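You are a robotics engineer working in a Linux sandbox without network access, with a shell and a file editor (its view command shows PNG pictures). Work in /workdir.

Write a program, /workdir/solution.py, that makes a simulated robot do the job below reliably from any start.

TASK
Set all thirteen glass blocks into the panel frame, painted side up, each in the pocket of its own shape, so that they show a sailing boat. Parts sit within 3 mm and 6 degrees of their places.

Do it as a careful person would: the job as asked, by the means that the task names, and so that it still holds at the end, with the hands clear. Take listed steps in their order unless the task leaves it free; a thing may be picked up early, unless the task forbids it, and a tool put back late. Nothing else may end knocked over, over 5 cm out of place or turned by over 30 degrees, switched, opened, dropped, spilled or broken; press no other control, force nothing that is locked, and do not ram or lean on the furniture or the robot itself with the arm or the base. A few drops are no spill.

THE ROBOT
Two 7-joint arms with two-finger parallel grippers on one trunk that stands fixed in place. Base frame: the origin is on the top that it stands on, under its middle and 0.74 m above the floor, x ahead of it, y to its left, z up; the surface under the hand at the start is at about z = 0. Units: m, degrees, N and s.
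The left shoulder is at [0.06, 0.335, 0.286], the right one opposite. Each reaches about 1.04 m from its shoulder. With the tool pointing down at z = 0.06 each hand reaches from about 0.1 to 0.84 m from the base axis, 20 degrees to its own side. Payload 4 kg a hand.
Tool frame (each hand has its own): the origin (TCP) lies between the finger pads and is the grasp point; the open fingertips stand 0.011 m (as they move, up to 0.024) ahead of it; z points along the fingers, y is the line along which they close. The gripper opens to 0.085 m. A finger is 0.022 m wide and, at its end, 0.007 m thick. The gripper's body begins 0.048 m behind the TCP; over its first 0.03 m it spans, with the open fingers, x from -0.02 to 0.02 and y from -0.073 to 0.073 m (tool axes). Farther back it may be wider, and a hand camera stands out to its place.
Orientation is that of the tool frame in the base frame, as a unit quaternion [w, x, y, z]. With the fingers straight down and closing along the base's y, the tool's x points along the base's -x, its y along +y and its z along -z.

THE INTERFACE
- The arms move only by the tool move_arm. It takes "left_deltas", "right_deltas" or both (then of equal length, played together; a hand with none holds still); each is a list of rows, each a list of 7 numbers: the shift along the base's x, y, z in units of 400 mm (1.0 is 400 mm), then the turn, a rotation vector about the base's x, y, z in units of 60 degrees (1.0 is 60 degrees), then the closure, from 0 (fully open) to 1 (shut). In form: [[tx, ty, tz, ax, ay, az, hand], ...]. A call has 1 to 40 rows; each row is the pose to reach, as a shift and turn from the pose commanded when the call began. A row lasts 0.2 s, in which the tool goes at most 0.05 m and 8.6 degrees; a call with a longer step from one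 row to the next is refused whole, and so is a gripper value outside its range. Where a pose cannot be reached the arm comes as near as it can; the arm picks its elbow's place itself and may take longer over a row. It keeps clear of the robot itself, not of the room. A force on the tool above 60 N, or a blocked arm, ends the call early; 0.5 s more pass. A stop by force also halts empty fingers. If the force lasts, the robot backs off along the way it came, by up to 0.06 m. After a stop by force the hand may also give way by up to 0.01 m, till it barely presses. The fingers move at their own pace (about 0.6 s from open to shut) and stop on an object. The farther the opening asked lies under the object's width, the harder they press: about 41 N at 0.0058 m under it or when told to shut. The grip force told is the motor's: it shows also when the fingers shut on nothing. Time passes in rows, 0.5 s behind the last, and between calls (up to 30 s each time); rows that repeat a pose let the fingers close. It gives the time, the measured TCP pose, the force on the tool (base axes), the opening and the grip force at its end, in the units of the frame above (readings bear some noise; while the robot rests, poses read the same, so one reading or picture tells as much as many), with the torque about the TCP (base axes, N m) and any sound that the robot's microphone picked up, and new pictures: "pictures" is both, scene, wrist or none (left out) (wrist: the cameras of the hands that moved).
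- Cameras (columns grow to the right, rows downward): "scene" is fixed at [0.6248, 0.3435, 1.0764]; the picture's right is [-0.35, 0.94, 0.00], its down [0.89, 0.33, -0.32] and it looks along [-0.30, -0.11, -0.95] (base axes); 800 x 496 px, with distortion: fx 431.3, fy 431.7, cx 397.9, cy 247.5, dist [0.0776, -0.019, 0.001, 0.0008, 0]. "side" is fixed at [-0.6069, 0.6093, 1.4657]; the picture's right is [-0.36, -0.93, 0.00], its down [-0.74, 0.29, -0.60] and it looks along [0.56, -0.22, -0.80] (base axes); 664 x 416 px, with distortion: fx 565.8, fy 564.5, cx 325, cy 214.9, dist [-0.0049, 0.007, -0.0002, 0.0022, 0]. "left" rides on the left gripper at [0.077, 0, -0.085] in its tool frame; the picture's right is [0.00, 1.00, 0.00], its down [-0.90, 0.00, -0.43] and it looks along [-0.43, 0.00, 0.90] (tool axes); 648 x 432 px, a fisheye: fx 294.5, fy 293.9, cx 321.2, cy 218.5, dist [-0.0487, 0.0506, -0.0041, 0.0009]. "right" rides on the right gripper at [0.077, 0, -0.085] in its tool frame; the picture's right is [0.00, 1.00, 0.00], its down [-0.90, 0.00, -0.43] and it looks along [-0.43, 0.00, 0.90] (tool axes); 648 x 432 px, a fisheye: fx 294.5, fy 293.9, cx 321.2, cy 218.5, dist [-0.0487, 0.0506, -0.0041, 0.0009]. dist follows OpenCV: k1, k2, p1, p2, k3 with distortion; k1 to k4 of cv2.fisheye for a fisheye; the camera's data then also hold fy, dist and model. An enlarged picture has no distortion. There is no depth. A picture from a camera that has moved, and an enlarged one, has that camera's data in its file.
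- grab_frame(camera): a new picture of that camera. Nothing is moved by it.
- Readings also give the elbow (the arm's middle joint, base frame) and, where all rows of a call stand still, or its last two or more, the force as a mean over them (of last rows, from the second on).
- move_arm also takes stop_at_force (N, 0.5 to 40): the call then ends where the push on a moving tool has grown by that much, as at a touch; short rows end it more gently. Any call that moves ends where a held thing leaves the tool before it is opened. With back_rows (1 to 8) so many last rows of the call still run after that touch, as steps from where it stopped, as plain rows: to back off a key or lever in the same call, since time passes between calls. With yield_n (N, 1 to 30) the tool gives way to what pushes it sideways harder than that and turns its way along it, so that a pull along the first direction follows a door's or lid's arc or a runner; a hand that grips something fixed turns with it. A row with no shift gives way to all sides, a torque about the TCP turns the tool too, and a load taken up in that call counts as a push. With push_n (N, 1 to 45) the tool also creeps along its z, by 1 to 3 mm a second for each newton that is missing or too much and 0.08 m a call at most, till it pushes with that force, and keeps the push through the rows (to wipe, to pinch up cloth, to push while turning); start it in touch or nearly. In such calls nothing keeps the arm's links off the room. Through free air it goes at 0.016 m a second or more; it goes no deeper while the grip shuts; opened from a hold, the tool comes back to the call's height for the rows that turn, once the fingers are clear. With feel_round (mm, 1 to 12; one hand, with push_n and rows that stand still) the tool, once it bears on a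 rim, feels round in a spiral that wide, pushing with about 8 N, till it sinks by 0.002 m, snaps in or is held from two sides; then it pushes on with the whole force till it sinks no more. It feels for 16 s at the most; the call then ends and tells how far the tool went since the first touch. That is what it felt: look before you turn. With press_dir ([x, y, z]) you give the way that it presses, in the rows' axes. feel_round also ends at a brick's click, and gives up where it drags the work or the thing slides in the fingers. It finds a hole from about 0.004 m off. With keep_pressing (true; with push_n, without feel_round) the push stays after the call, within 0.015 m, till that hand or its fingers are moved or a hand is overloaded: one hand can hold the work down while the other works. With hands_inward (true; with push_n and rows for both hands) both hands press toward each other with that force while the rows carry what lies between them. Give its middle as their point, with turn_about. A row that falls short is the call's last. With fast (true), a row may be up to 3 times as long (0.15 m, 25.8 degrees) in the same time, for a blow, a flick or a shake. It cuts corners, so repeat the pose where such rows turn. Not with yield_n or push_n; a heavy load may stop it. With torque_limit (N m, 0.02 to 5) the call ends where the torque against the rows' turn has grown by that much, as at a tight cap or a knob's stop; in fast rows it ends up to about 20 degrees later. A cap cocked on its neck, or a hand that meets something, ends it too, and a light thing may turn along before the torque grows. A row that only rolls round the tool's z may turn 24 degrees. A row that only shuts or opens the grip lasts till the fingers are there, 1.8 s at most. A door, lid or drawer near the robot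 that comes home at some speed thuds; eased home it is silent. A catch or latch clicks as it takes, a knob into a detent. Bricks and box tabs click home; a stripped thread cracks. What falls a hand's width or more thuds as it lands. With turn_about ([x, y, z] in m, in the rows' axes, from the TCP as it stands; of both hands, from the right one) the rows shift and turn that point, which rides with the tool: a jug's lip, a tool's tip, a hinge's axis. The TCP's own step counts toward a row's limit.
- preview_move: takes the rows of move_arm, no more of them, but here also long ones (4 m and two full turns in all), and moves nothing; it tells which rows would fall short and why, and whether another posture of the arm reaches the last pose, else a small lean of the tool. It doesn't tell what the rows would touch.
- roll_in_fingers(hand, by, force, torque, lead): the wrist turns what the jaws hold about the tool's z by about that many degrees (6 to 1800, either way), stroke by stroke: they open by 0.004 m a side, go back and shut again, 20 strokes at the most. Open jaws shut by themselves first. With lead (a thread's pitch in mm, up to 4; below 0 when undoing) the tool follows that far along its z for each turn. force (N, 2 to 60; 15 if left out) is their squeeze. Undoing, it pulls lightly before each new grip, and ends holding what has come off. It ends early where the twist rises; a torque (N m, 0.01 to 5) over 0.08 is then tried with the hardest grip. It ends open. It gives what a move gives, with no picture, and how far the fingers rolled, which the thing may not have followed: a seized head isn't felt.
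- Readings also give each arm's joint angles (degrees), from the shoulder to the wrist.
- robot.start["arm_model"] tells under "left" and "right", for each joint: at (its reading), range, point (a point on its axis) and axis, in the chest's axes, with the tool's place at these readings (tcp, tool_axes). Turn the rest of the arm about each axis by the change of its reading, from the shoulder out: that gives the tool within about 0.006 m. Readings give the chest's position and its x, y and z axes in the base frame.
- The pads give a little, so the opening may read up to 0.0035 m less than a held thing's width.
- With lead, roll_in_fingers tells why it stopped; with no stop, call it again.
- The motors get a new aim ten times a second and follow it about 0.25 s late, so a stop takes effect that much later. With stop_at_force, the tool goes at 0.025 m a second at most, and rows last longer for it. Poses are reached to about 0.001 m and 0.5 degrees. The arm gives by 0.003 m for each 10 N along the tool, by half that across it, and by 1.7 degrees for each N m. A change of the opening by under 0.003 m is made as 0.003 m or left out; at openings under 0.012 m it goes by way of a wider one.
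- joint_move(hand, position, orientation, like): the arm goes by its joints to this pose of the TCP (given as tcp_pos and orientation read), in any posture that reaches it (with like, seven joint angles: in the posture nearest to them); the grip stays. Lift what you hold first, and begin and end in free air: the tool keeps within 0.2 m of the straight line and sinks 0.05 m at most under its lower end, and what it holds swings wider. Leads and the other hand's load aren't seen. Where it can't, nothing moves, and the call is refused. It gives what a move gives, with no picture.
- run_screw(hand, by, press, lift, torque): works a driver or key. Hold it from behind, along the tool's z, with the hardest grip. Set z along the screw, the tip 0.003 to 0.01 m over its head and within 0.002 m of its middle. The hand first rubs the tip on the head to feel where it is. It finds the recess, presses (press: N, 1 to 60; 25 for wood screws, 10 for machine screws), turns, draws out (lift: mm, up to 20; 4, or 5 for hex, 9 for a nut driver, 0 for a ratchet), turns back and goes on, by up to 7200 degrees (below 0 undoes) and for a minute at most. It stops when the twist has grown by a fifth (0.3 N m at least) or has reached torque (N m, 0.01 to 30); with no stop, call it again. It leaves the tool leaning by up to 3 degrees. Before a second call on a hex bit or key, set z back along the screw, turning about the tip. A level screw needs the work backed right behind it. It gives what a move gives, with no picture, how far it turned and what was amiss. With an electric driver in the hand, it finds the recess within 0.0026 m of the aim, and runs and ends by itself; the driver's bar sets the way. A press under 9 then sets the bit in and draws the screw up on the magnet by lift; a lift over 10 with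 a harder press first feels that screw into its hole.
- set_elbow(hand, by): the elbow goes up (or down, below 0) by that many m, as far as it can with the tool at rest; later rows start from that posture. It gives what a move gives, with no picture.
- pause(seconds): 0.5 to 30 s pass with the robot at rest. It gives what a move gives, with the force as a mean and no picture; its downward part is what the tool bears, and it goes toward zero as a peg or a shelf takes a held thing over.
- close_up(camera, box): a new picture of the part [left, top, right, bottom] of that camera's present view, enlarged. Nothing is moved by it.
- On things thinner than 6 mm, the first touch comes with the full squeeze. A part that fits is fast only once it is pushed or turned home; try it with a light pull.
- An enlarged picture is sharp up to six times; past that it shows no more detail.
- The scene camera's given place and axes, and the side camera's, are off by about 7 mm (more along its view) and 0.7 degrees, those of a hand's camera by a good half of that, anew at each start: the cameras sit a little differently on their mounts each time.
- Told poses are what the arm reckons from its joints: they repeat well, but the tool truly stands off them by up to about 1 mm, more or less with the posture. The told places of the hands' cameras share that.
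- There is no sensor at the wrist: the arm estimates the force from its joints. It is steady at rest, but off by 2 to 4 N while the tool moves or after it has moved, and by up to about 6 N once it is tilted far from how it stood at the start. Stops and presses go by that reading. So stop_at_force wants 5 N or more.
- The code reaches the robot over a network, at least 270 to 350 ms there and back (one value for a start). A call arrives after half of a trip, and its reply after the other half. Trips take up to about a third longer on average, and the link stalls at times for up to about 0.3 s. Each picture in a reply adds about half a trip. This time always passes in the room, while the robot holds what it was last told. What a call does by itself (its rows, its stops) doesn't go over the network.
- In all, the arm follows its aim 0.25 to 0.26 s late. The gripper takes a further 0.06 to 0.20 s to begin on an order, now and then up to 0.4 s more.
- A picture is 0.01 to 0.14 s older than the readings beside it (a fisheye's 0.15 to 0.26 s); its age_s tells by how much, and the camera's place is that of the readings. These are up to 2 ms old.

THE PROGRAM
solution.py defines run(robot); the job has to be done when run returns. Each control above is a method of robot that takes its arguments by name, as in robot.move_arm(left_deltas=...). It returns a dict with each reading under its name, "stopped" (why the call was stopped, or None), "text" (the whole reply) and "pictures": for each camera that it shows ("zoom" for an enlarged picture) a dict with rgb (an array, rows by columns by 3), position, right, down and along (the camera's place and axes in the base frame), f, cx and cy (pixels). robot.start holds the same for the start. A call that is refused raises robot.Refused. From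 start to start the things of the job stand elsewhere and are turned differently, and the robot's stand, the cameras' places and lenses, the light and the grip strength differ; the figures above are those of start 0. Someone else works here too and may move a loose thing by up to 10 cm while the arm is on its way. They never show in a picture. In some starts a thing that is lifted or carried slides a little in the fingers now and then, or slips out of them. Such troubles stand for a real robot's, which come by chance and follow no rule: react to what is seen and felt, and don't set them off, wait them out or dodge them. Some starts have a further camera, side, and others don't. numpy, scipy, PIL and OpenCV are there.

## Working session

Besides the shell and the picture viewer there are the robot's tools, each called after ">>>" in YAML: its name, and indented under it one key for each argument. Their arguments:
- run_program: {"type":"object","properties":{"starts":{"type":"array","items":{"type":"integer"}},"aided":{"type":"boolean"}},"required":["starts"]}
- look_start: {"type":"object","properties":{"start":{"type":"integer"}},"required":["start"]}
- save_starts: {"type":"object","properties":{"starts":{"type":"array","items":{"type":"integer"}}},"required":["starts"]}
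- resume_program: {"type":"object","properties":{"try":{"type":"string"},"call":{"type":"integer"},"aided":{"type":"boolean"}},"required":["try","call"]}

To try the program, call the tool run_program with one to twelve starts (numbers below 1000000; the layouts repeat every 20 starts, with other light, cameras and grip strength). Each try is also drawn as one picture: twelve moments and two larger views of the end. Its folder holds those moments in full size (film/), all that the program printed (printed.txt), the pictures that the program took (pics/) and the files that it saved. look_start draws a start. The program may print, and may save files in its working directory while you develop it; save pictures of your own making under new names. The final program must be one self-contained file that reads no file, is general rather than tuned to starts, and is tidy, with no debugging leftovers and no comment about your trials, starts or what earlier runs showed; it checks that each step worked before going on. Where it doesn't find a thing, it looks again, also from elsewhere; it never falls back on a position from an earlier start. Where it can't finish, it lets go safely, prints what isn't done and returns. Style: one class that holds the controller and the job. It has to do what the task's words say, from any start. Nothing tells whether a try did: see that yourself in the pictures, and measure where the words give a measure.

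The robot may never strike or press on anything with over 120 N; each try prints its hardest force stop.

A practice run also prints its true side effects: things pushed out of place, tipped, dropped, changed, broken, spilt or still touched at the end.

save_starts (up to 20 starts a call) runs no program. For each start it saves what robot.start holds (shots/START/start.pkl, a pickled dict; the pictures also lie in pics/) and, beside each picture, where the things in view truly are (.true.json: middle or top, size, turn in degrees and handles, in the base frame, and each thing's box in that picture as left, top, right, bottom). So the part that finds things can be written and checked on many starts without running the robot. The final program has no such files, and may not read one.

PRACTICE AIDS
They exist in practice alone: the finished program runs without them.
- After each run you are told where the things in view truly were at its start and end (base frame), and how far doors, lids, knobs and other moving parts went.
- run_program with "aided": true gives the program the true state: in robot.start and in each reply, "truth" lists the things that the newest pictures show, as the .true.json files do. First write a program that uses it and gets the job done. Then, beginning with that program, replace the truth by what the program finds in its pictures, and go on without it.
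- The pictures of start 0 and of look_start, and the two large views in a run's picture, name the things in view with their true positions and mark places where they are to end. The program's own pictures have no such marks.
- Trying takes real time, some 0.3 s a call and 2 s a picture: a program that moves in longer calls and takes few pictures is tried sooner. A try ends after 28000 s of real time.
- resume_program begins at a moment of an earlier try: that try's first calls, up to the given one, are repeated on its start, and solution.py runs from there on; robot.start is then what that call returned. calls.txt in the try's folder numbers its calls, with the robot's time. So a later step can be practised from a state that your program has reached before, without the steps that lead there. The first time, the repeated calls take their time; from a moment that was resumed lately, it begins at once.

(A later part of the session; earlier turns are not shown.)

```bash
cd /workdir/dev; cat p3_vis.py p4_det.py
```

```text
# ----------------------------------------------------------------------------- vision

def make_view(picture, correction):
    """A picture with its corrected camera pose, and its colours as logarithms."""
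    rgb = np.asarray(picture["rgb"], np.float32)
    view = SimpleNamespace(lens=lens_of(picture), told=told_pose(picture), rgb=rgb, wood=None)
    view.pose = view.told @ correction
    view.log = np.log(cv2.GaussianBlur(rgb, (0, 0), 0.7) + 8)
    view.open = np.ones(rgb.shape[:2], np.uint8)
    if view.lens.fisheye:
        view.open = cv2.erode((rgb.max(2) > 3).astype(np.uint8), np.ones((5, 5), np.uint8))
    return view


def hide(view, corners, margin=3):
    """Marks the part of a view that a convex body covers."""
    local = apply(inverse(view.pose), corners)
    if view.lens.fisheye:
        local = ((local[:, None] + local[None]) / 2).reshape(-1, 3)
    local = local[local[:, 2] > 0.005]
    if len(local) >= 3:
        hull = cv2.convexHull(np.clip(to_pixels(view.lens, local), -9000, 9000).astype(np.int32))
        cv2.fillConvexPoly(view.open, hull, 0)
        cv2.polylines(view.open, [hull], True, 0, 2 * margin)


def copy_of(view):
    return SimpleNamespace(**{**vars(view), "open": view.open.copy()})


def is_open(view, pixels):
    return sample(view.open, np.atleast_2d(pixels)[None] if pixels.ndim < 3 else pixels) > 0


def top_view(view, low, high, z, step):
    """The view's colours as seen from above on a level plane. Rows run along y, columns along x."""
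    xs, ys = np.arange(low[0], high[0], step), np.arange(low[1], high[1], step)
    grid = np.stack([*np.meshgrid(xs, ys), np.full((len(ys), len(xs)), z)], -1).astype(np.float32)
    local = apply(inverse(view.pose).astype(np.float32), grid)
    pixels = to_pixels(view.lens, local)
    seen = (local[..., 2] > 0.3 * np.linalg.norm(local, axis=-1)) & (sample(view.open, pixels) > 0)
    seen &= ((pixels > 1) & (pixels < view.lens.size - 2)).all(-1)
    return SimpleNamespace(log=sample(view.log, pixels), seen=seen, low=np.asarray(low), step=step, z=z,
                           grid=grid)


def tones(log):
    """Brightness, warmth and greenness of logarithmic colours."""
    red, green, blue = np.moveaxis(log, -1, 0)
    return np.stack([(red + green + blue) / 3, red - blue, green - (red + blue) / 2], -1)


def wood_tone(view):
    """The tones of the table in a view, or None where it shows too little of it."""
    colours = tones(view.log[::4, ::4][view.open[::4, ::4] > 0])
    colours = colours[(colours[:, 0] > 4) & (colours[:, 1] > 0.2) & (colours[:, 1] < 1.1)
                      & (np.abs(colours[:, 2] - 0.05) < 0.2)]
    if len(colours) < 300:
        return None
    warm = np.percentile(colours[:, 1], 80)
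    return np.median(colours[np.abs(colours[:, 1] - warm) < 0.1], 0)


def fill(image, polygon, value):
    cv2.fillConvexPoly(image, np.round(polygon * 16).astype(np.int32), value, cv2.LINE_8, 4)


def turned(polygon, angle):
    return polygon @ np.array([[np.cos(angle), np.sin(angle)], [-np.sin(angle), np.cos(angle)]])


def best_match(image, top, draw, radius, angles):
    """Where a drawn pattern answers best in a top view: its score and its pose."""
    half = int(radius / top.step) + 2
    padded = cv2.copyMakeBorder(image, half, half, half, half, cv2.BORDER_CONSTANT, value=0)
    best = (-np.inf, None)
    for angle in angles:
        pattern = np.zeros((2 * half + 1,) * 2, np.float32)
        draw(pattern, lambda polygon: turned(polygon, angle) / top.step + half)
        for part in (pattern > 0, pattern < 0):
            pattern[part] /= np.abs(pattern[part]).sum()
        _, score, _, place = cv2.minMaxLoc(cv2.matchTemplate(padded, pattern, cv2.TM_CCORR))
        if score > best[0]:
            best = (score, flat_pose(*(top.low + np.array(place) * top.step), top.z, angle))
    return best


def search_frame(view, low, high, angles):
    """The frame's rough pose in a view, from its dark lattice, and how well it stands out (0 to 1)."""
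    def draw(pattern, place):
        fill(pattern, place(inset(FRAME_OUTLINE, -0.012)), -1)
        fill(pattern, place(inset(FRAME_OUTLINE, 0.002)), 1)
        for shape in SHAPES.values():
            fill(pattern, place(inset(shape.pocket, 0.002)), -1)

    top = top_view(view, low, high, FRAME_TOP, 0.004)
    dark = np.clip((view.wood[0] - 0.45 - tones(top.log)[..., 0]) / 0.4, 0, 1) - 0.5
    return best_match((dark * top.seen).astype(np.float32), top, draw, 0.18, angles)


def find_edges(view, pixels, across, reach, by_colour):
    """The sharpest step to a brighter or an even colour along each direction: its offset and its strength."""
    steps = np.arange(-reach - 1.5, reach + 1.6, 0.5)
    along = across[:, ::-1] * [1, -1]
    line = pixels[:, None] + across[:, None] * steps[:, None]
    colours = sum(sample(view.rgb, line + along[:, None] * side) for side in (-2, -1, 0, 1, 2)) / 5
    profile = colours.mean(2)
    if by_colour:
        inner = colours[:, -3:].mean(1, keepdims=True)
        profile = -np.linalg.norm(colours - inner, axis=2)
        if reach > 2.5:
            # Whatever lies beyond the first clear change of colour does not count.
            profile = np.maximum(profile, -0.2 * (inner.max(2) + 20))
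            profile = np.minimum.accumulate(profile[:, ::-1], axis=1)[:, ::-1]
    profile = cv2.GaussianBlur(np.ascontiguousarray(profile), (5, 1), 1.0)
    slope = profile[:, 2:] - profile[:, :-2]
    steps = steps[1:-1]
    rows = np.arange(len(slope))
    peak = (slope * (1 - 0.4 * (steps / steps[-1]) ** 2))[:, 1:-1].argmax(1) + 1
    before, at, after = slope[rows, peak - 1], slope[rows, peak], slope[rows, peak + 1]
    offset = steps[peak] + 0.25 * np.clip((before - after) / np.minimum(before - 2 * at + after, -1e-6), -2, 2)
    return offset, np.where((peak > 1) & (peak < len(steps) - 2), at, 0)


def fit_edges(view, start, edges, spread, reach, contrast, by_colour=False):
    """Refines a thing's pose on edges that get brighter along their normals.

    `edges` gives points, normals, group numbers and leeways in the thing's frame for a camera
    position there. `spread` is how far the pose may plausibly lie from `start`, as a twist.
    """
    to_camera, current, spread = inverse(view.pose), start, np.asarray(spread, float)
    fit = SimpleNamespace(pose=start, support=0.0, count=0, error=np.inf, groups={})
    for fraction in (1, 0.7, 0.4, 0.2, 0):
        relative = to_camera @ current
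        points, normals, groups, leeway = edges(inverse(relative)[:3, 3])
        pixels, stepped, beside = (to_pixels(view.lens, apply(relative, points + 1e-3 * shift))
                                   for shift in (0, normals, np.cross(normals, (0, 0, 1))))
        across = (beside - pixels)[:, ::-1] * [1, -1]
        across /= np.linalg.norm(across, axis=1)[:, None] + 1e-9
        scale = ((stepped - pixels) * across).sum(1) * 1e3
        across *= np.where(scale < 0, -1, 1)[:, None]
        keep = ((pixels > 4) & (pixels < view.lens.size - 5)).all(1) & is_open(view, pixels)[0]
        if keep.sum() < 12:
            return fit
        points, pixels, across, groups = points[keep], pixels[keep], across[keep], groups[keep]
        window = float(np.clip(fraction * reach * np.median(np.abs(scale[keep])), 2, 40))
        leeway = np.abs(leeway * scale)[keep]
        stride = across * (1 + leeway / window)[:, None]
        offset, strength = find_edges(view, pixels, stride, window, by_colour)
        found, clear = pixels + stride * offset[:, None], strength > contrast
        tolerance = max(0.5, window / 5) + leeway
        for _ in range(3):
            relative = to_camera @ current
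            pixels = to_pixels(view.lens, apply(relative, points))
            miss = ((found - pixels) * across).sum(1)
            nudges = np.concatenate([np.broadcast_to(np.eye(3)[:, None], (3, len(points), 3)),
                                     np.cross(np.eye(3)[:, None], points)]) * 1e-5
            slopes = ((to_pixels(view.lens, apply(relative, points + nudges)) - pixels) * across).sum(-1) * 1e5
            trust = clear / (1 + (miss / tolerance) ** 2) / (2 * tolerance) ** 2
            step = np.linalg.solve((slopes * trust) @ slopes.T + np.diag(spread ** -2),
                                   slopes @ (trust * miss) - twist_of(inverse(start) @ current) / spread ** 2)
            current = current @ pose(step[:3], step[3:])
    miss = np.maximum(np.abs(miss) - leeway, 0)
    good = clear & (miss < 0.9)
    return SimpleNamespace(
        pose=current, support=good.mean(), count=int(good.sum()),
        error=np.sqrt(np.mean(miss[good] ** 2)) if good.any() else np.inf,
        groups={int(group): float(good[groups == group].mean()) for group in np.unique(groups)})


def fit_frame(view, start, spread, reach, filled=()):
    """The frame's pose from the rims of its empty pockets and from its outer edges."""
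    rim = outline(FRAME_OUTLINE, 0.004, 0.006)
    pockets = [outline(shape.pocket, 0.003, 0.004) for name, shape in SHAPES.items() if name not in filled]
    view = copy_of(view)
    for name in filled:
        hide(view, apply(start @ SHAPES[name].seat, prism(inset(SHAPES[name].body, -0.001), -0.014, 0)))

    def edges(camera):
        averted = ((camera[:2] - rim[0]) * rim[1]).sum(1) > 0
        parts = [(at_height(rim[0], 0)[averted], at_height(-rim[1], 0)[averted], rim[2][averted],
                  np.zeros(averted.sum()))]
        for points, normals, sides in pockets:
            slant = ((camera[:2] - points) * normals).sum(1) / camera[2]
            at_top = slant < -CHAMFER_WIDTH / CHAMFER_DEPTH
            # Seen at a grazing angle, a pocket's wall is as bright as its floor.
            high, low = (np.where(slant > limit, POCKET_FLOOR - FRAME_TOP, -CHAMFER_DEPTH * ~at_top)
                         for limit in (0.25, 0.15))
            points = np.column_stack([points - CHAMFER_WIDTH * normals * at_top[:, None], (high + low) / 2])
            parts.append((points, at_height(normals, 0), sides + 4, (high - low) / 2 * slant))
        return [np.concatenate(part) for part in zip(*parts)]

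    return fit_edges(view, start, edges, spread, reach, contrast=8)


def fit_paint(view, shape, start, spread, reach):
    """A block's pose from the edges of its paint."""
    points, normals, sides = outline(shape.paint, 0.0015, 0.002)

    def edges(camera):
        slant = ((camera[:2] - points) * normals).sum(1) / camera[2]
        # Seen flatly, a far edge blends into the glass rim behind it, and a near one shows its thickness.
        rim = 0.0006 * (slant > 0.4)
        return (np.column_stack([points - rim[:, None] * normals, -PAINT_THICKNESS * (slant < 0)]),
                at_height(normals, 0), sides, rim + PAINT_THICKNESS / 2 * np.maximum(-slant - 0.4, 0))

    return fit_edges(view, start, edges, spread, reach, contrast=5, by_colour=True)


def is_firm(fit):
    """Whether a fit of the frame rests on edges both along and across its rows."""
    along, across = ([part for group, part in fit.groups.items() if group % 2 == odd] for odd in (0, 1))
    return fit.support > 0.5 and max(along, default=0) > 0.45 and max(across, default=0) > 0.45


def is_whole(fit, weakest=0.5):
    """Whether a fit of a block has found all four edges of its paint, the weakest along this share of its length."""
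    return len(fit.groups) == 4 and min(fit.groups.values()) > weakest and fit.support > 0.55 + weakest / 2


def solve_mount(sights, frame):
    """A hand camera's correction and the frame's pose, from sights of it, and the worst sight's miss (1 is usual).

    A sight is the camera's told pose and the frame's pose as seen from the camera.
    """
    def unpack(numbers):
        return pose(numbers[:3], numbers[3:6]), levelled(frame, FRAME_TOP) @ flat_pose(*numbers[6:8], 0, numbers[8])

    def misses(numbers):
        correction, place = unpack(numbers)
        seen = [twist_of(inverse(place) @ told @ correction @ local) for told, local in sights]
        return np.r_[(seen / np.repeat((3e-4, 2e-3), 3)).ravel(), numbers / np.repeat((0.003, 0.008, 0.02), 3)]

    best = least_squares(misses, np.zeros(9), x_scale=1e-3)
    return *unpack(best.x), np.abs(best.fun[:-9]).max()

def colour_gap(colours, tone, brightness=0.3):
    """The squared distance of colours from a paint's tone, in units of its usual scatter."""
    strength = np.hypot(tone[1], tone[2])
    spread = np.array([brightness, 0.04 + 0.1 * strength, 0.03 + 0.05 * strength], np.float32)
    return (((colours - tone.astype(np.float32)) / spread) ** 2).sum(-1)


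def search_blocks(view, names, low, high, z=BLOCK_HEIGHT, step=0.002):
    """Rough sightings of level painted tops at one height: each a name, a pose and a score (0 to 1)."""
    top = top_view(view, low, high, z, step)
    colours = tones(top.log) - view.wood.astype(np.float32)
    core, sightings = 2 * round(0.007 / step) + 1, []
    for name in names:
        shape = SHAPES[name]
        like = np.exp(-colour_gap(colours, shape.tone) / 8) * top.seen
        wide = 2 * round((shape.radius + 0.02) / step) + 1
        inner = cv2.blur(like, (core, core))
        answer = (inner - cv2.blur(like, (wide, wide))) * (inner > 0.45)
        for _ in range(3):
            _, height, _, place = cv2.minMaxLoc(answer)
            if height < 0.25:
                break
            cv2.circle(answer, place, round(1.5 * shape.radius / step), 0, -1)
            sightings.append(match_block(top, colours, shape, np.array(place), core // 2))
    return [sighting for sighting in sightings if sighting.score > 0.3]


def match_block(top, colours, shape, place, core):
    """Lays a shape over the patch of even colour around one place of a top view."""
    def around(half):
        first = np.maximum(place - half, 0)
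        return first, np.s_[first[1]:place[1] + half + 1, first[0]:place[0] + half + 1]

    def draw(pattern, placed):
        fill(pattern, placed(inset(shape.paint, -0.008)), -1)
        fill(pattern, placed(inset(shape.paint, -0.4 * top.step)), 0)
        fill(pattern, placed(inset(shape.paint, 0.6 * top.step)), 1)

    tone = np.median(colours[around(core)[1]].reshape(-1, 3), 0)
    first, window = around(round((2 * shape.radius + 0.01) / top.step))
    like = np.exp(-colour_gap(colours[window], tone, brightness=0.1) / 12)
    like = ((like - 0.5) * top.seen[window]).astype(np.float32)
    patch = SimpleNamespace(low=top.low + first * top.step, step=top.step, z=top.z)
    radius = shape.radius + 0.01
    _, rough = best_match(like, patch, draw, radius, np.radians(np.arange(0, 360, 7.5)))
    score, found = best_match(like, patch, draw, radius, yaw_of(rough) + np.radians([-5, -2.5, 0, 2.5, 5]))
    return SimpleNamespace(name=shape.name, pose=found, score=score - 0.02 * colour_gap(tone, shape.tone))


def share_out(sightings, names):
    """Gives each name the pose of one sighting, so that no place has two names and the scores are highest."""
    spots = []
    for sighting in sorted(sightings, key=lambda each: -each.score):
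        spot = next((spot for spot in spots if apart(spot[0].pose, sighting.pose) < 0.028), None)
        if spot is None:
            spots.append([sighting])
        elif all(each.name != sighting.name for each in spot):
            spot.append(sighting)
    best = {(names.index(each.name), column): each for column, spot in enumerate(spots) for each in spot}
    gains = np.zeros((len(names), len(spots)))
    for cell, sighting in best.items():
        gains[cell] = max(sighting.score - 0.45, 0)
    return {best[cell].name: best[cell].pose
            for cell in zip(*linear_sum_assignment(gains, maximize=True)) if gains[cell] > 0}


def spot_frame(view, middle, radius, angles, filled=()):
    """The best fit of the frame near a point, guessed from its lattice and from the blocks set in it."""
    low, high = middle[:2] - radius - 0.16, middle[:2] + radius + 0.16
    guesses = [search_frame(view, low, high, angles)[1]]
    seen = sorted(search_blocks(view, filled, low, high, SEATED_TOP), key=lambda each: -each.score)
    guesses += [each.pose @ inverse(SHAPES[each.name].seat) for each in seen[:5]]
    fits = [fit_frame(view, guess, (0.01, 0.01, 0.006, 0.01, 0.01, 0.06), 0.008, filled) for guess in guesses]
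    return max(fits, key=lambda fit: fit.support * fit.count)


def fit_resting(view, shape, guess):
    """The exact pose of a block that lies about as guessed, or None."""
    fit = fit_paint(view, shape, guess, (0.004, 0.004, 0.001, 0.008, 0.008, 0.1), 0.003)
    same_plane = abs(fit.pose[2, 3] - guess[2, 3]) < 0.0025 and fit.pose[:3, 2] @ guess[:3, 2] > 0.998
    return fit.pose if is_whole(fit, 0.25) and same_plane else None


def fits_anyhow(view, shape, middle, radius):
    """Exact poses of a block near a point, which may lean on something or lie on top of it; the best first."""
    leans = [(0, 0, 0)] + [0.35 * np.array((np.cos(way), np.sin(way), 0)) for way in np.radians(np.arange(0, 360, 60))]
    guesses = []
    for z in (0.027, 0.038, 0.051):
        for rough in search_blocks(view, [shape.name], middle[:2] - radius, middle[:2] + radius, z):
            for lean in leans:
                plane, seen = pose(rough.pose[:3, 3], lean), copy_of(view)
                seen.pose = inverse(plane) @ view.pose
                near = np.full(2, shape.radius + 0.02)
                guesses += [(each.score, plane @ each.pose) for each in search_blocks(seen, [shape.name], -near, near, 0)]
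    fits = [fit_paint(view, shape, guess, (0.008, 0.008, 0.012, 0.25, 0.25, 0.15), 0.004)
            for _, guess in sorted(guesses, key=lambda each: -each[0])[:25]]
    return [fit.pose for fit in sorted(fits, key=lambda fit: fit.error / (fit.support + 0.01) ** 4)
            if is_whole(fit) and fit.error < 0.4 and -0.003 < apply(fit.pose, shape.corners)[:, 2].min() < 0.033]


def fit_held(view, shape, guess):
    """The exact pose of a block between the fingers, where it may have slid or swung, or None."""
    view = copy_of(view)
    view.open[:] = 1
    slides = itertools.product((0, -0.006, 0.006), (0, -0.005), np.radians([0, -12, 12, -25, 25, -40, 40]))
    for along, down, swing in sorted(slides, key=lambda slide: np.abs(slide) @ (1, 1, 0.03)):
        start = guess @ pose((along, 0, down - 0.005), (0, swing, 0)) @ pose((0, 0, 0.005))
        fit = fit_paint(view, shape, start, (0.004, 0.0015, 0.004, 0.02, 0.15, 0.02), 0.004)
        if is_whole(fit):
            return fit.pose
    # A finger's shadow can wipe out an edge. The others suffice for a block that has hardly moved.
    fit = fit_paint(view, shape, guess, (0.002, 0.001, 0.0005, 0.006, 0.012, 0.006), 0.004)
    return fit.pose if fit.support > 0.55 and sum(part > 0.4 for part in fit.groups.values()) >= 3 else None
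```

```bash
cd /workdir/dev; cat p5_kin.py p6_plan.py
```

```text
# ----------------------------------------------------------------------------- the robot's shape

FULL_OPENING = 0.085
# Balls (x, y, z, radius) that enclose the trunk, in the base frame.
TRUNK_BALLS = np.array(
    [(0, 0, 0.02, 0.056), (0, 0, 0.065, 0.036), (-0.075, 0, 0.097, 0.04)]
    + [(x, y, 0.097, 0.014) for x in np.arange(0.062, -0.05, -0.016) for y in (-0.015, 0.015)]
    + [(0.02 - 0.31 * z, 0, z, 0.03) for z in np.arange(0.13, 0.85, 0.04)])
HEAD_BALL = (-0.17, 0, 0.93, 0.13)
# Balls that enclose the shut hand in the tool frame, and the share of the opening that each moves along y.
HAND_BALLS = np.array(
    [(0, 0, z, 0.041, 0) for z in (-0.26, -0.22, -0.18, -0.145, -0.118)]
    + [(0.08, 0, -0.098, 0.022, 0), (0, 0, -0.085, 0.032, 0), (0, 0, -0.05, 0.028, 0)]
    + [(x, side * y, z, radius, side * share) for x, y, z, radius, share in (
        (0.052, 0.026, -0.155, 0.028, 0), (-0.04, 0.018, -0.1, 0.028, 0), (0, 0.05, -0.078, 0.021, 0),
        (0, 0.034, -0.05, 0.019, 0.22), (0, 0.016, -0.024, 0.018, 0.47), (0, 0.006, 0.004, 0.014, 0.5))
       for side in (-1, 1)])
# Balls along the arm: the joint whose point starts the link, the fraction of the way, the radius.
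ARM_BALLS = ([(1, part, 0.054) for part in (0.25, 0.42, 0.59, 0.76)] + [(3, 0, 0.064)]
             + [(3, part, 0.048) for part in (0.3, 0.5, 0.7)] + [(3, 1, 0.052)])
UPPER_ARM, FOREARM, HAND, FINGERS = slice(0, 5), slice(5, 9), slice(9, None), -2
BALL_RADII = np.r_[[ball[2] for ball in ARM_BALLS], HAND_BALLS[:, 3]]
POINTING_DOWN = pose(turn=(0, np.pi, 0))


def closure_for(opening):
    return float(np.clip(1 - opening / FULL_OPENING, 0, 1))


def tip_length(opening):
    """How far the fingertips stand ahead of the TCP."""
    return np.interp(opening, (0.015, 0.029, 0.045, 0.06, 0.073, 0.085),
                     (0.024, 0.0235, 0.0217, 0.019, 0.0157, 0.011))


def hand_bodies(opening):
    """The corners of convex bodies that cover the gripper, in the tool frame."""
    tip, half = tip_length(opening), opening / 2
    finger = [(half - 0.001, tip), (half + 0.014, tip), (half + 0.014, tip - 0.04), (half - 0.001, tip - 0.04)]
    link = [(half - 0.002, tip - 0.036), (half + 0.032, tip - 0.036), (0.066, -0.09), (0.005, -0.075)]
    palm = [(0, -0.046), (0.04, -0.05), (0.04, -0.08), (0, -0.08)]
    return [np.array([(x, side * y, z) for y, z in section for x in (-width, width)])
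            for section, width in ((finger, 0.0115), (link, 0.02), (palm, 0.022)) for side in (-1, 1)]


def make_chain(model, chest):
    """An arm's joints in the base frame, with all of them at zero (the arm then stands straight up)."""
    points, axes = apply(chest, model["point"]), np.array(model["axis"]) @ chest[:3, :3].T
    tool = pose(model["tcp"])
    tool[:3, :3] = Rotation.from_matrix(np.array(model["tool_axes"]).T).as_matrix()
    tool = chest @ tool
    for joint, angle in enumerate(np.radians(model["at"])):
        axes[joint] /= np.linalg.norm(axes[joint])
        back = pose(points[joint]) @ pose(turn=-angle * axes[joint]) @ pose(-points[joint])
        points, tool = np.vstack([points[:joint], apply(back, points[joint:])]), back @ tool
        axes[joint:] = axes[joint:] @ back[:3, :3].T
    cross = np.cross(np.eye(3)[None], axes[:, None])
    column = [(*points[0, :2], z, 0.05) for z in np.arange(0.02, points[1, 2] - 0.03, 0.04)]
    limits = np.radians(model["range"])
    limits[3, 0] = np.radians(8)  # a straight elbow cannot be steered
    return SimpleNamespace(
        points=points, axes=axes, tool=tool, cross=cross, square=cross @ cross, limits=limits,
        signs=np.sign(axes.sum(1)), shoulder=np.r_[points[0, :2], points[1, 2]],
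        column=np.array(column + [(*points[0, :2], points[1, 2], 0.064)]))


def forward(chain, joints):
    """Joint points, joint axes and tool poses for an array of postures."""
    turn, point = np.eye(3), np.broadcast_to(chain.points[0], joints.shape[:-1] + (3,))
    steps = np.diff(np.vstack([chain.points, chain.tool[:3, 3]]), axis=0)
    sines, cosines = np.sin(joints)[..., None, None], np.cos(joints)[..., None, None]
    points, axes = [], []
    for joint in range(7):
        turn = turn @ (np.eye(3) + sines[..., joint, :, :] * chain.cross[joint]
                       + (1 - cosines[..., joint, :, :]) * chain.square[joint])
        points.append(point)
        axes.append(turn @ chain.axes[joint])
        point = point + turn @ steps[joint]
    tools = np.zeros(joints.shape[:-1] + (4, 4))
    tools[..., :3, :3], tools[..., :3, 3], tools[..., 3, 3] = turn @ chain.tool[:3, :3], point, 1
    return np.stack(points, -2), np.stack(axes, -2), tools


def step_towards(chain, joints, targets):
    """The least change of joints towards tool poses, as the arm makes it, and how far off they were."""
    points, axes, tools = forward(chain, joints)
    miss = np.concatenate([targets[:, :3, 3] - tools[:, :3, 3],
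                           np.cross(tools[:, :3, :3], targets[:, :3, :3], axis=1).sum(2) / 2], 1)
    slopes = np.concatenate([np.cross(axes, tools[:, None, :3, 3] - points), axes], 2)
    step = slopes @ np.linalg.solve(slopes.swapaxes(1, 2) @ slopes + 1e-5 * np.eye(6), miss[..., None])
    return joints + np.clip(step[..., 0], -0.6, 0.6), np.linalg.norm(miss, axis=1)


def solve_postures(chain, tools, swivels):
    """Postures for tool poses, with the elbow swung from its highest place: the poses' numbers and the joints."""
    index, swivel, side = (grid.ravel() for grid in np.meshgrid(np.arange(len(tools)), swivels, (1, -1)))
    tools = np.asarray(tools)[index]
    upper, fore = np.diff(chain.points[1::2, 2])
    line = tools[:, :3, 3] - (chain.tool[2, 3] - chain.points[5, 2]) * tools[:, :3, 2] - chain.shoulder
    span = np.linalg.norm(line, axis=1)[:, None]
    along = line / span
    level = np.cross((0, 0, 1), along)
    level /= np.linalg.norm(level, axis=1)[:, None]
    cosine = np.clip((upper ** 2 + span ** 2 - fore ** 2) / (2 * upper * span), -1, 0.999)
    arm = cosine * along + np.sqrt(1 - cosine ** 2) * (
        np.cos(swivel)[:, None] * np.cross(along, level) + np.sin(swivel)[:, None] * level)
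    first = np.column_stack([np.arctan2(side * arm[:, 1], side * arm[:, 0]), side * np.arccos(arm[:, 2])])
    shoulder = Rotation.from_euler("ZY", first)
    x, y, z = shoulder.inv().apply(line - upper * arm).T
    second = np.column_stack([np.arctan2(y, x), np.arctan2(np.hypot(x, y), z)])
    wrist = (shoulder * Rotation.from_euler("ZY", second)).inv().as_matrix() @ tools[:, :3, :3] @ chain.tool[:3, :3].T
    third = np.column_stack([np.arctan2(wrist[:, 1, 2], wrist[:, 0, 2]), np.arccos(np.clip(wrist[:, 2, 2], -1, 1)),
                             np.arctan2(wrist[:, 2, 1], -wrist[:, 2, 0])])
    bent_back = np.abs(third[:, 0]) > 2.2
    third[bent_back] = wrap(third[bent_back] * (1, -1, 1) + (np.pi, 0, np.pi))
    joints = np.hstack([first, second, third]) * chain.signs
    for _ in range(4):
        joints, miss = step_towards(chain, joints, tools)
    joints = wrap(joints)
    keep = (miss < 1e-3) & (np.abs(joints[:, 2]) < 2.0)
    return index[keep], joints[keep]


def follow(chain, joints, paths):
    """The postures in which the arm runs through paths of tool poses, and whether it can."""
    postures, able = [], np.ones(len(joints), bool)
    for targets in np.swapaxes(paths, 0, 1):
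        before = joints
        for _ in range(3):
            joints, miss = step_towards(chain, joints, targets)
        able &= (miss < 0.005) & (np.abs(joints - before).max(1) < 0.7)
        postures.append(joints)
    return np.stack(postures, 1), able


def ball_centres(chain, joints, opening=FULL_OPENING):
    points, _, tools = forward(chain, joints)
    arm = [points[..., joint, :] * (1 - part) + points[..., joint + 2, :] * part for joint, part, _ in ARM_BALLS]
    hand = HAND_BALLS[:, :3] + HAND_BALLS[:, 4:] * (0, opening, 0)
    hand = hand @ tools[..., :3, :3].swapaxes(-1, -2) + tools[..., None, :3, 3]
    return np.concatenate([np.stack(arm, -2), hand], -2).astype(np.float32)


def arm_balls(chain, joints):
    """The balls of an arm's moving links in one or several postures."""
    centres = ball_centres(chain, joints)
    return np.concatenate([centres, np.broadcast_to(BALL_RADII[:, None], centres.shape[:-1] + (1,))], -1).reshape(-1, 4)


def ball_gap(centres, radii, others):
    """The least gap between each set of balls and some other balls."""
    others = others.astype(np.float32)
    square = (centres ** 2).sum(-1)[..., None] - 2 * centres @ others[:, :3].T + (others[:, :3] ** 2).sum(1)
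    return ((np.sqrt(np.maximum(square, 0)) - others[:, 3]).min(-1) - radii).min(-1)


def hide_balls(view, balls):
    local = apply(inverse(view.pose), balls[:, :3])
    distance = np.linalg.norm(local, axis=1)
    for centre, radius, far, ahead in zip(to_pixels(view.lens, local), balls[:, 3], distance, local[:, 2]):
        if ahead > 0.3 * far and np.abs(centre).max() < 4000:
            size = 1.1 * view.lens.focus[0] * radius / (far if view.lens.fisheye else ahead)
            cv2.circle(view.open, (int(centre[0]), int(centre[1])), int(min(size, 2000)) + 2, 0, -1)


def table_outline(views, balls):
    """The convex outline of the wooden top and of some balls. Beyond it there may be walls or furniture."""
    low, high, step = np.array([-0.5, -1.1]), np.array([1.3, 1.3]), 0.006
    votes = 0
    for view in views:
        top = top_view(view, low, high, 0, step)
        colours = cv2.blur(tones(top.log) - view.wood, (3, 3))
        wood = (np.abs(colours[..., 1]) < 0.13) & (np.abs(colours[..., 2]) < 0.05) & (colours[..., 0] > -0.6)
        fineness = view.lens.focus[0] * view.pose[2, 3] / ((top.grid - view.pose[:3, 3]) ** 2).sum(-1)
        votes = votes + np.where(wood, 1, -1) * top.seen * fineness * (fineness > 110)
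    wood = cv2.morphologyEx((votes > 0).astype(np.uint8), cv2.MORPH_OPEN, np.ones((9, 9), np.uint8))
    for ball in balls:
        cv2.circle(wood, np.round((ball[:2] - low) / step).astype(int).tolist(), round(ball[3] / step), 1, -1)
    return low + cv2.approxPolyDP(cv2.convexHull(cv2.findNonZero(wood)), 1.0, True)[:, 0] * step

# ----------------------------------------------------------------------------- planning

HOVER = 0.08  # how far above a grip the hand waits and looks
CARRY_HEIGHT = BLOCK_HEIGHT + 0.044  # of a carried block's top
RIM = FRAME_TOP - POCKET_FLOOR + 0.003  # a block this far above its seat is clear of the pocket
GRIP_GAP, RELEASE_GAP = 0.014, 0.005  # openings over a block's width
SQUEEZED = 0.013  # the opening asked for while a block is held
DEEPEST_FALL = 0.0042  # a block is let go at most this far above its pocket's floor
LEAST_GAP, EASY_GAP = 0.008, 0.04
RELAY_COST = 2.0  # of setting a block down on the way, on the scale of the other costs
TRAVEL_FLOOR = 0.07
PITCHES = range(-16, 57, 8)  # degrees; beyond these the camera sees a held block too flatly
SWIVELS = np.radians([0, -18, 18, -38, 38])
JOINT_WEIGHTS = np.array([1, 1, 1, 1, 0.6, 0.6, 0.25])
# Joints 2 to 6 of postures that keep an arm close to its own foot.
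FOLDS = np.radians([(-10, 0, 120, 0, 70), (0, 0, 85, 0, 95), (-20, 0, 60, 0, 95), (-15, 0, 30, 0, 20)])


def clearance(chain, joints, room, floor=0.0, opening=FULL_OPENING):
    """How far an arm keeps from the room, from itself and (0.1 m a radian) from its joints' ends."""
    centres = ball_centres(chain, joints, opening)
    normals = inward_normals(room.outline)
    inside = centres[..., :2] @ normals.T - (normals * room.outline).sum(1) - BALL_RADII[:, None]
    inside[..., UPPER_ARM, normals[:, 0] > 0.3] += 0.1  # the elbow may lean over the table's near edge
    folded = np.linalg.norm(centres[..., HAND, None, :] - centres[..., None, UPPER_ARM, :], axis=-1)
    return np.min([
        ball_gap(centres, BALL_RADII, room.balls),
        ball_gap(centres[..., FOREARM.start:, :], BALL_RADII[FOREARM.start:], chain.column),
        inside.min((-1, -2)),
        (folded - BALL_RADII[HAND, None] - BALL_RADII[UPPER_ARM]).min((-1, -2)),
        (centres[..., 2] - BALL_RADII)[..., :FINGERS].min(-1) - floor,
        0.1 * np.minimum(joints - chain.limits[:, 0], chain.limits[:, 1] - joints).min(-1)], 0)


def effort(joints, others):
    return np.linalg.norm((joints - others) * JOINT_WEIGHTS, axis=-1)


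def tightness(gap):
    return np.where(gap > LEAST_GAP, np.maximum(EASY_GAP - gap, 0) ** 2 / (0.02 * np.maximum(gap, LEAST_GAP)), np.inf)


def posture_cost(joints, now):
    """Prefers an elbow that stands high, in a posture near the present one."""
    return 0.15 * effort(joints, now) + 0.25 * joints[:, 2] ** 2 + 0.1 * joints[:, 4] ** 2


def between(corners, steps):
    """Evenly spaced postures along the lines through each set of corner postures."""
    parts = np.arange(steps)[:, None] / steps
    lines = corners[..., :-1, None, :] * (1 - parts) + corners[..., 1:, None, :] * parts
    return np.concatenate([lines.reshape(*corners.shape[:-2], -1, 7), corners[..., -1:, :]], -2)


def find_way(chain, start, goal, room):
    """The corner postures of a free way from one posture to another, or None."""
    ends = clearance(chain, np.array([start, goal]), room, TRAVEL_FLOOR)
    needed = np.interp(np.linspace(0, 1, 43), (0, 0.2, 0.8, 1), np.minimum((ends[0], 1, 1, ends[1]), 0.03)) - 0.006
    random = np.random.default_rng(0)
    for count, spread in ((1, 0), (40, 0.05), (80, 0.2), (150, 0.45), (300, 0.8)):
        ways = start + np.linspace(0, 1, 4)[:, None] * (goal - start) + np.zeros((count, 1, 1))
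        if spread:
            vias = start + np.sort(random.random((count, 2, 1)), 1) * (goal - start)
            fold = FOLDS[random.integers(len(FOLDS), size=(count, 1))]
            vias[..., 1:6] += random.random((count, 1, 1)) * min(1, 8 * spread) * (fold - vias[..., 1:6])
            ways[:, 1:3] = vias + spread * random.normal(size=(count, 2, 7)) * (1, 0.5, 1, 0.5, 1, 0.5, 1)
        free = (clearance(chain, between(ways, 14), room, TRAVEL_FLOOR) > needed).all(1)
        if free.any():
            best = ways[free][effort(ways[free, 1:], ways[free, :-1]).sum(1).argmin()]
            return best if spread else best[::3]
    return None


def finger_points(width, opening):
    """The fingers' lowest corners in the tool frame, holding a block and opened around it."""
    corners = ((0.011, 0.001, 0), (0.011, 0.007, 0), (0.0075, 0.0135, 0.0065), (0.011, 0.007, 0.012),
               (0.018, 0.03, 0.036))
    return np.array([(x * half, side * (gap / 2 + y), tip_length(width) - back) for half, y, back in corners
                     for gap in (width, opening) for side in (-1, 1) for x in (-1, 0, 1)])


def headroom(tools, points, bodies, margin):
    """How far points that ride with tool poses stay above the table and above bodies (pose, outline) on it."""
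    points = points @ tools[..., :3, :3].swapaxes(-1, -2) + tools[..., None, :3, 3]
    floor = np.zeros(points.shape[:-1])
    for place, polygon in bodies:
        corners = apply(place, at_height(polygon, 0))
        floor = np.maximum(floor, (depth_inside(corners[:, :2], points) > -margin) * corners[:, 2].max())
    return (points[..., 2] - floor).min(-1)


def grips_of(shape, skews, pitches, rolls):
    """Kinds of grip on a block, each in several depths. A grip has the tool's pose in the block's frame.

    The fingers close on the parallel sides, or askew, so that the block turns into them.
    """
    short = min(shape.body[:2], shape.body[2:], key=lambda side: np.ptp(side[:, 0]))
    middle = np.array([short[:, 0].mean() / 2, 0])
    kinds = []
    for skew in np.radians(skews):
        x, y = turned(outline(shape.body - middle, 0.001, 0)[0], -skew).T
        span = 2 * np.abs(y[np.abs(x) < 0.014]).max()
        for flip, pitch, roll in itertools.product((0, np.pi), np.radians(pitches), np.radians(rolls)):
            lean = pose(turn=(0, 0, flip + skew)) @ pose(turn=(roll, pitch, 0)) @ POINTING_DOWN
            width = span + BLOCK_HEIGHT * abs(roll) / 2
            cost = 3 * abs(skew) + max(2.5 * pitch, -4 * pitch) + 8 * abs(roll)
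            kinds.append([SimpleNamespace(
                pose=pose((*middle, -depth)) @ lean @ pose((0, 0, -tip_length(shape.width))), width=width,
                spare=spare, kind=(flip + skew, pitch, roll), cost=cost + 60 * (0.012 - depth) + 80 * (GRIP_GAP - spare))
                for depth in (0.012, 0.009, 0.0075, 0.0055) for spare in (GRIP_GAP, 0.007)
                if depth > 0.003 + span * abs(roll) / 2 and width + spare < FULL_OPENING])
    return kinds


def route(source, way):
    """The poses of a block that is carried from above one pose to above the goal of a way."""
    height = max(CARRY_HEIGHT, source[2, 3] + 0.025)
    line = way.goal[:2, 3] - source[:2, 3]
    aside = way.bulge * line[::-1] * (1, -1) / max(np.linalg.norm(line), 0.1)
    turn = way.turn + wrap(yaw_of(way.goal) - yaw_of(source) - way.turn)
    lean = turn_of(inverse(levelled(source, 0)) @ source)
    poses = []
    for part in np.linspace(0, 1, 19):
        arch = part * (1 - part)
        place = source[:2, 3] + (part + way.lag * arch) * line + 4 * arch * aside
        poses.append(flat_pose(*place, height, yaw_of(source) + (part - way.lag * arch) * turn)
                     @ pose(turn=max(0, 1 - 4 * part) * lean))
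    return poses


def ways_to(source, goals, winding):
    """Ways to turn a block towards each goal: on a straight line, or also on bent ones."""
    ways = []
    for goal in goals:
        short = wrap(yaw_of(goal) - yaw_of(source))
        for turn in (short, short - 2 * np.pi * np.sign(short)):
            for bulge, lag in itertools.product((0, -0.1, 0.1), (0, -1, 1)) if winding else [(0, 0)]:
                if abs(turn) < 5.3:
                    ways.append(SimpleNamespace(goal=goal, turn=turn, bulge=bulge, lag=lag,
                                                cost=0.08 * abs(turn) + 2 * abs(bulge) + 0.1 * abs(lag)))
    return ways


def backed(tools, height):
    """Tool poses drawn back to a height: straight up past a pocket's rim, and then along their lean."""
    result = tools.copy()
    result[..., :2, 3] -= 1.1 * max(height - RIM, 0) * tools[..., :2, 2]
    result[..., 2, 3] += height
    return result


def stations(source, way, grips):
    """The tool's poses for each grip pose: gripping, hovering, lifting, carrying, lowering and leaving."""
    lift = CARRY_HEIGHT - SEATED_TOP
    stops = ([(source, 0), (source, HOVER), (source, RIM)] + [(raised(each, -lift), lift) for each in route(source, way)]
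             + [(way.goal, RIM), (way.goal, 0), (way.goal, HOVER)])
    return np.stack([backed(place @ grips, height) for place, height in stops], -3)


def best_carry(arm, room, source, grips, ways):
    """The cheapest grip, posture and way in which an arm can carry a block, or None."""
    opening = max(grip.width + grip.spare for grip in grips)
    index, joints = solve_postures(arm.chain, [source @ grip.pose for grip in grips], SWIVELS)
    cost = np.array([grips[i].cost for i in index]) + posture_cost(joints, arm.joints)
    at_source = cost + tightness(clearance(arm.chain, joints, room, opening=opening))
    starts = [i for i in np.argsort(at_source)[:40] if np.isfinite(at_source[i])]
    if not starts:
        return None
    way, start = np.array(list(itertools.product(range(len(ways)), starts))).T
    held = np.array([grips[i].pose for i in index[starts]])
    postures, able = follow(arm.chain, joints[start], np.concatenate([stations(source, each, held) for each in ways]))
    able &= ((postures > arm.chain.limits[:, 0]) & (postures < arm.chain.limits[:, 1])).all((1, 2))
    if not able.any():
        return None
    start, way, postures = start[able], way[able], postures[able]
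    gap = clearance(arm.chain, postures, room, opening=opening).min(1)
    cost = cost[start] + tightness(gap) + [ways[i].cost for i in way] + 0.25 * postures[:, -2, 2] ** 2
    best = cost.argmin()
    if np.isinf(cost[best]):
        return None
    return SimpleNamespace(arm=arm, source=source, grip=grips[index[start[best]]], way=ways[way[best]],
                           postures=postures[best], gap=gap[best], cost=cost[best])


def rows_through(start, poses, closure):
    """Rows for move_arm that lead through poses, as shifts and turns from a start."""
    rows, last = [], np.zeros(3)
    for target in poses:
        turn = turn_of(target @ inverse(start))
        other = turn * (1 - 2 * np.pi / max(np.linalg.norm(turn), 1e-6))
        last = min(turn, other, key=lambda each: np.linalg.norm(each - last))
        rows.append([*((target[:3, 3] - start[:3, 3]) / 0.4).tolist(), *(last / np.radians(60)).tolist(), closure])
    return rows


def in_steps(start, poses):
    """Fills in a line of poses, so that each step fits into one row."""
    steps = []
    for before, after in zip([start, *poses], poses):
        shift, turn = after[:3, 3] - before[:3, 3], turn_of(inverse(before) @ after)
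        count = 1 + int(max(np.linalg.norm(shift) / 0.03, np.linalg.norm(turn) / np.radians(7.5)))
        steps += [shifted(before @ pose(turn=turn * part), shift * part) for part in np.arange(1, count + 1) / count]
    return steps
```

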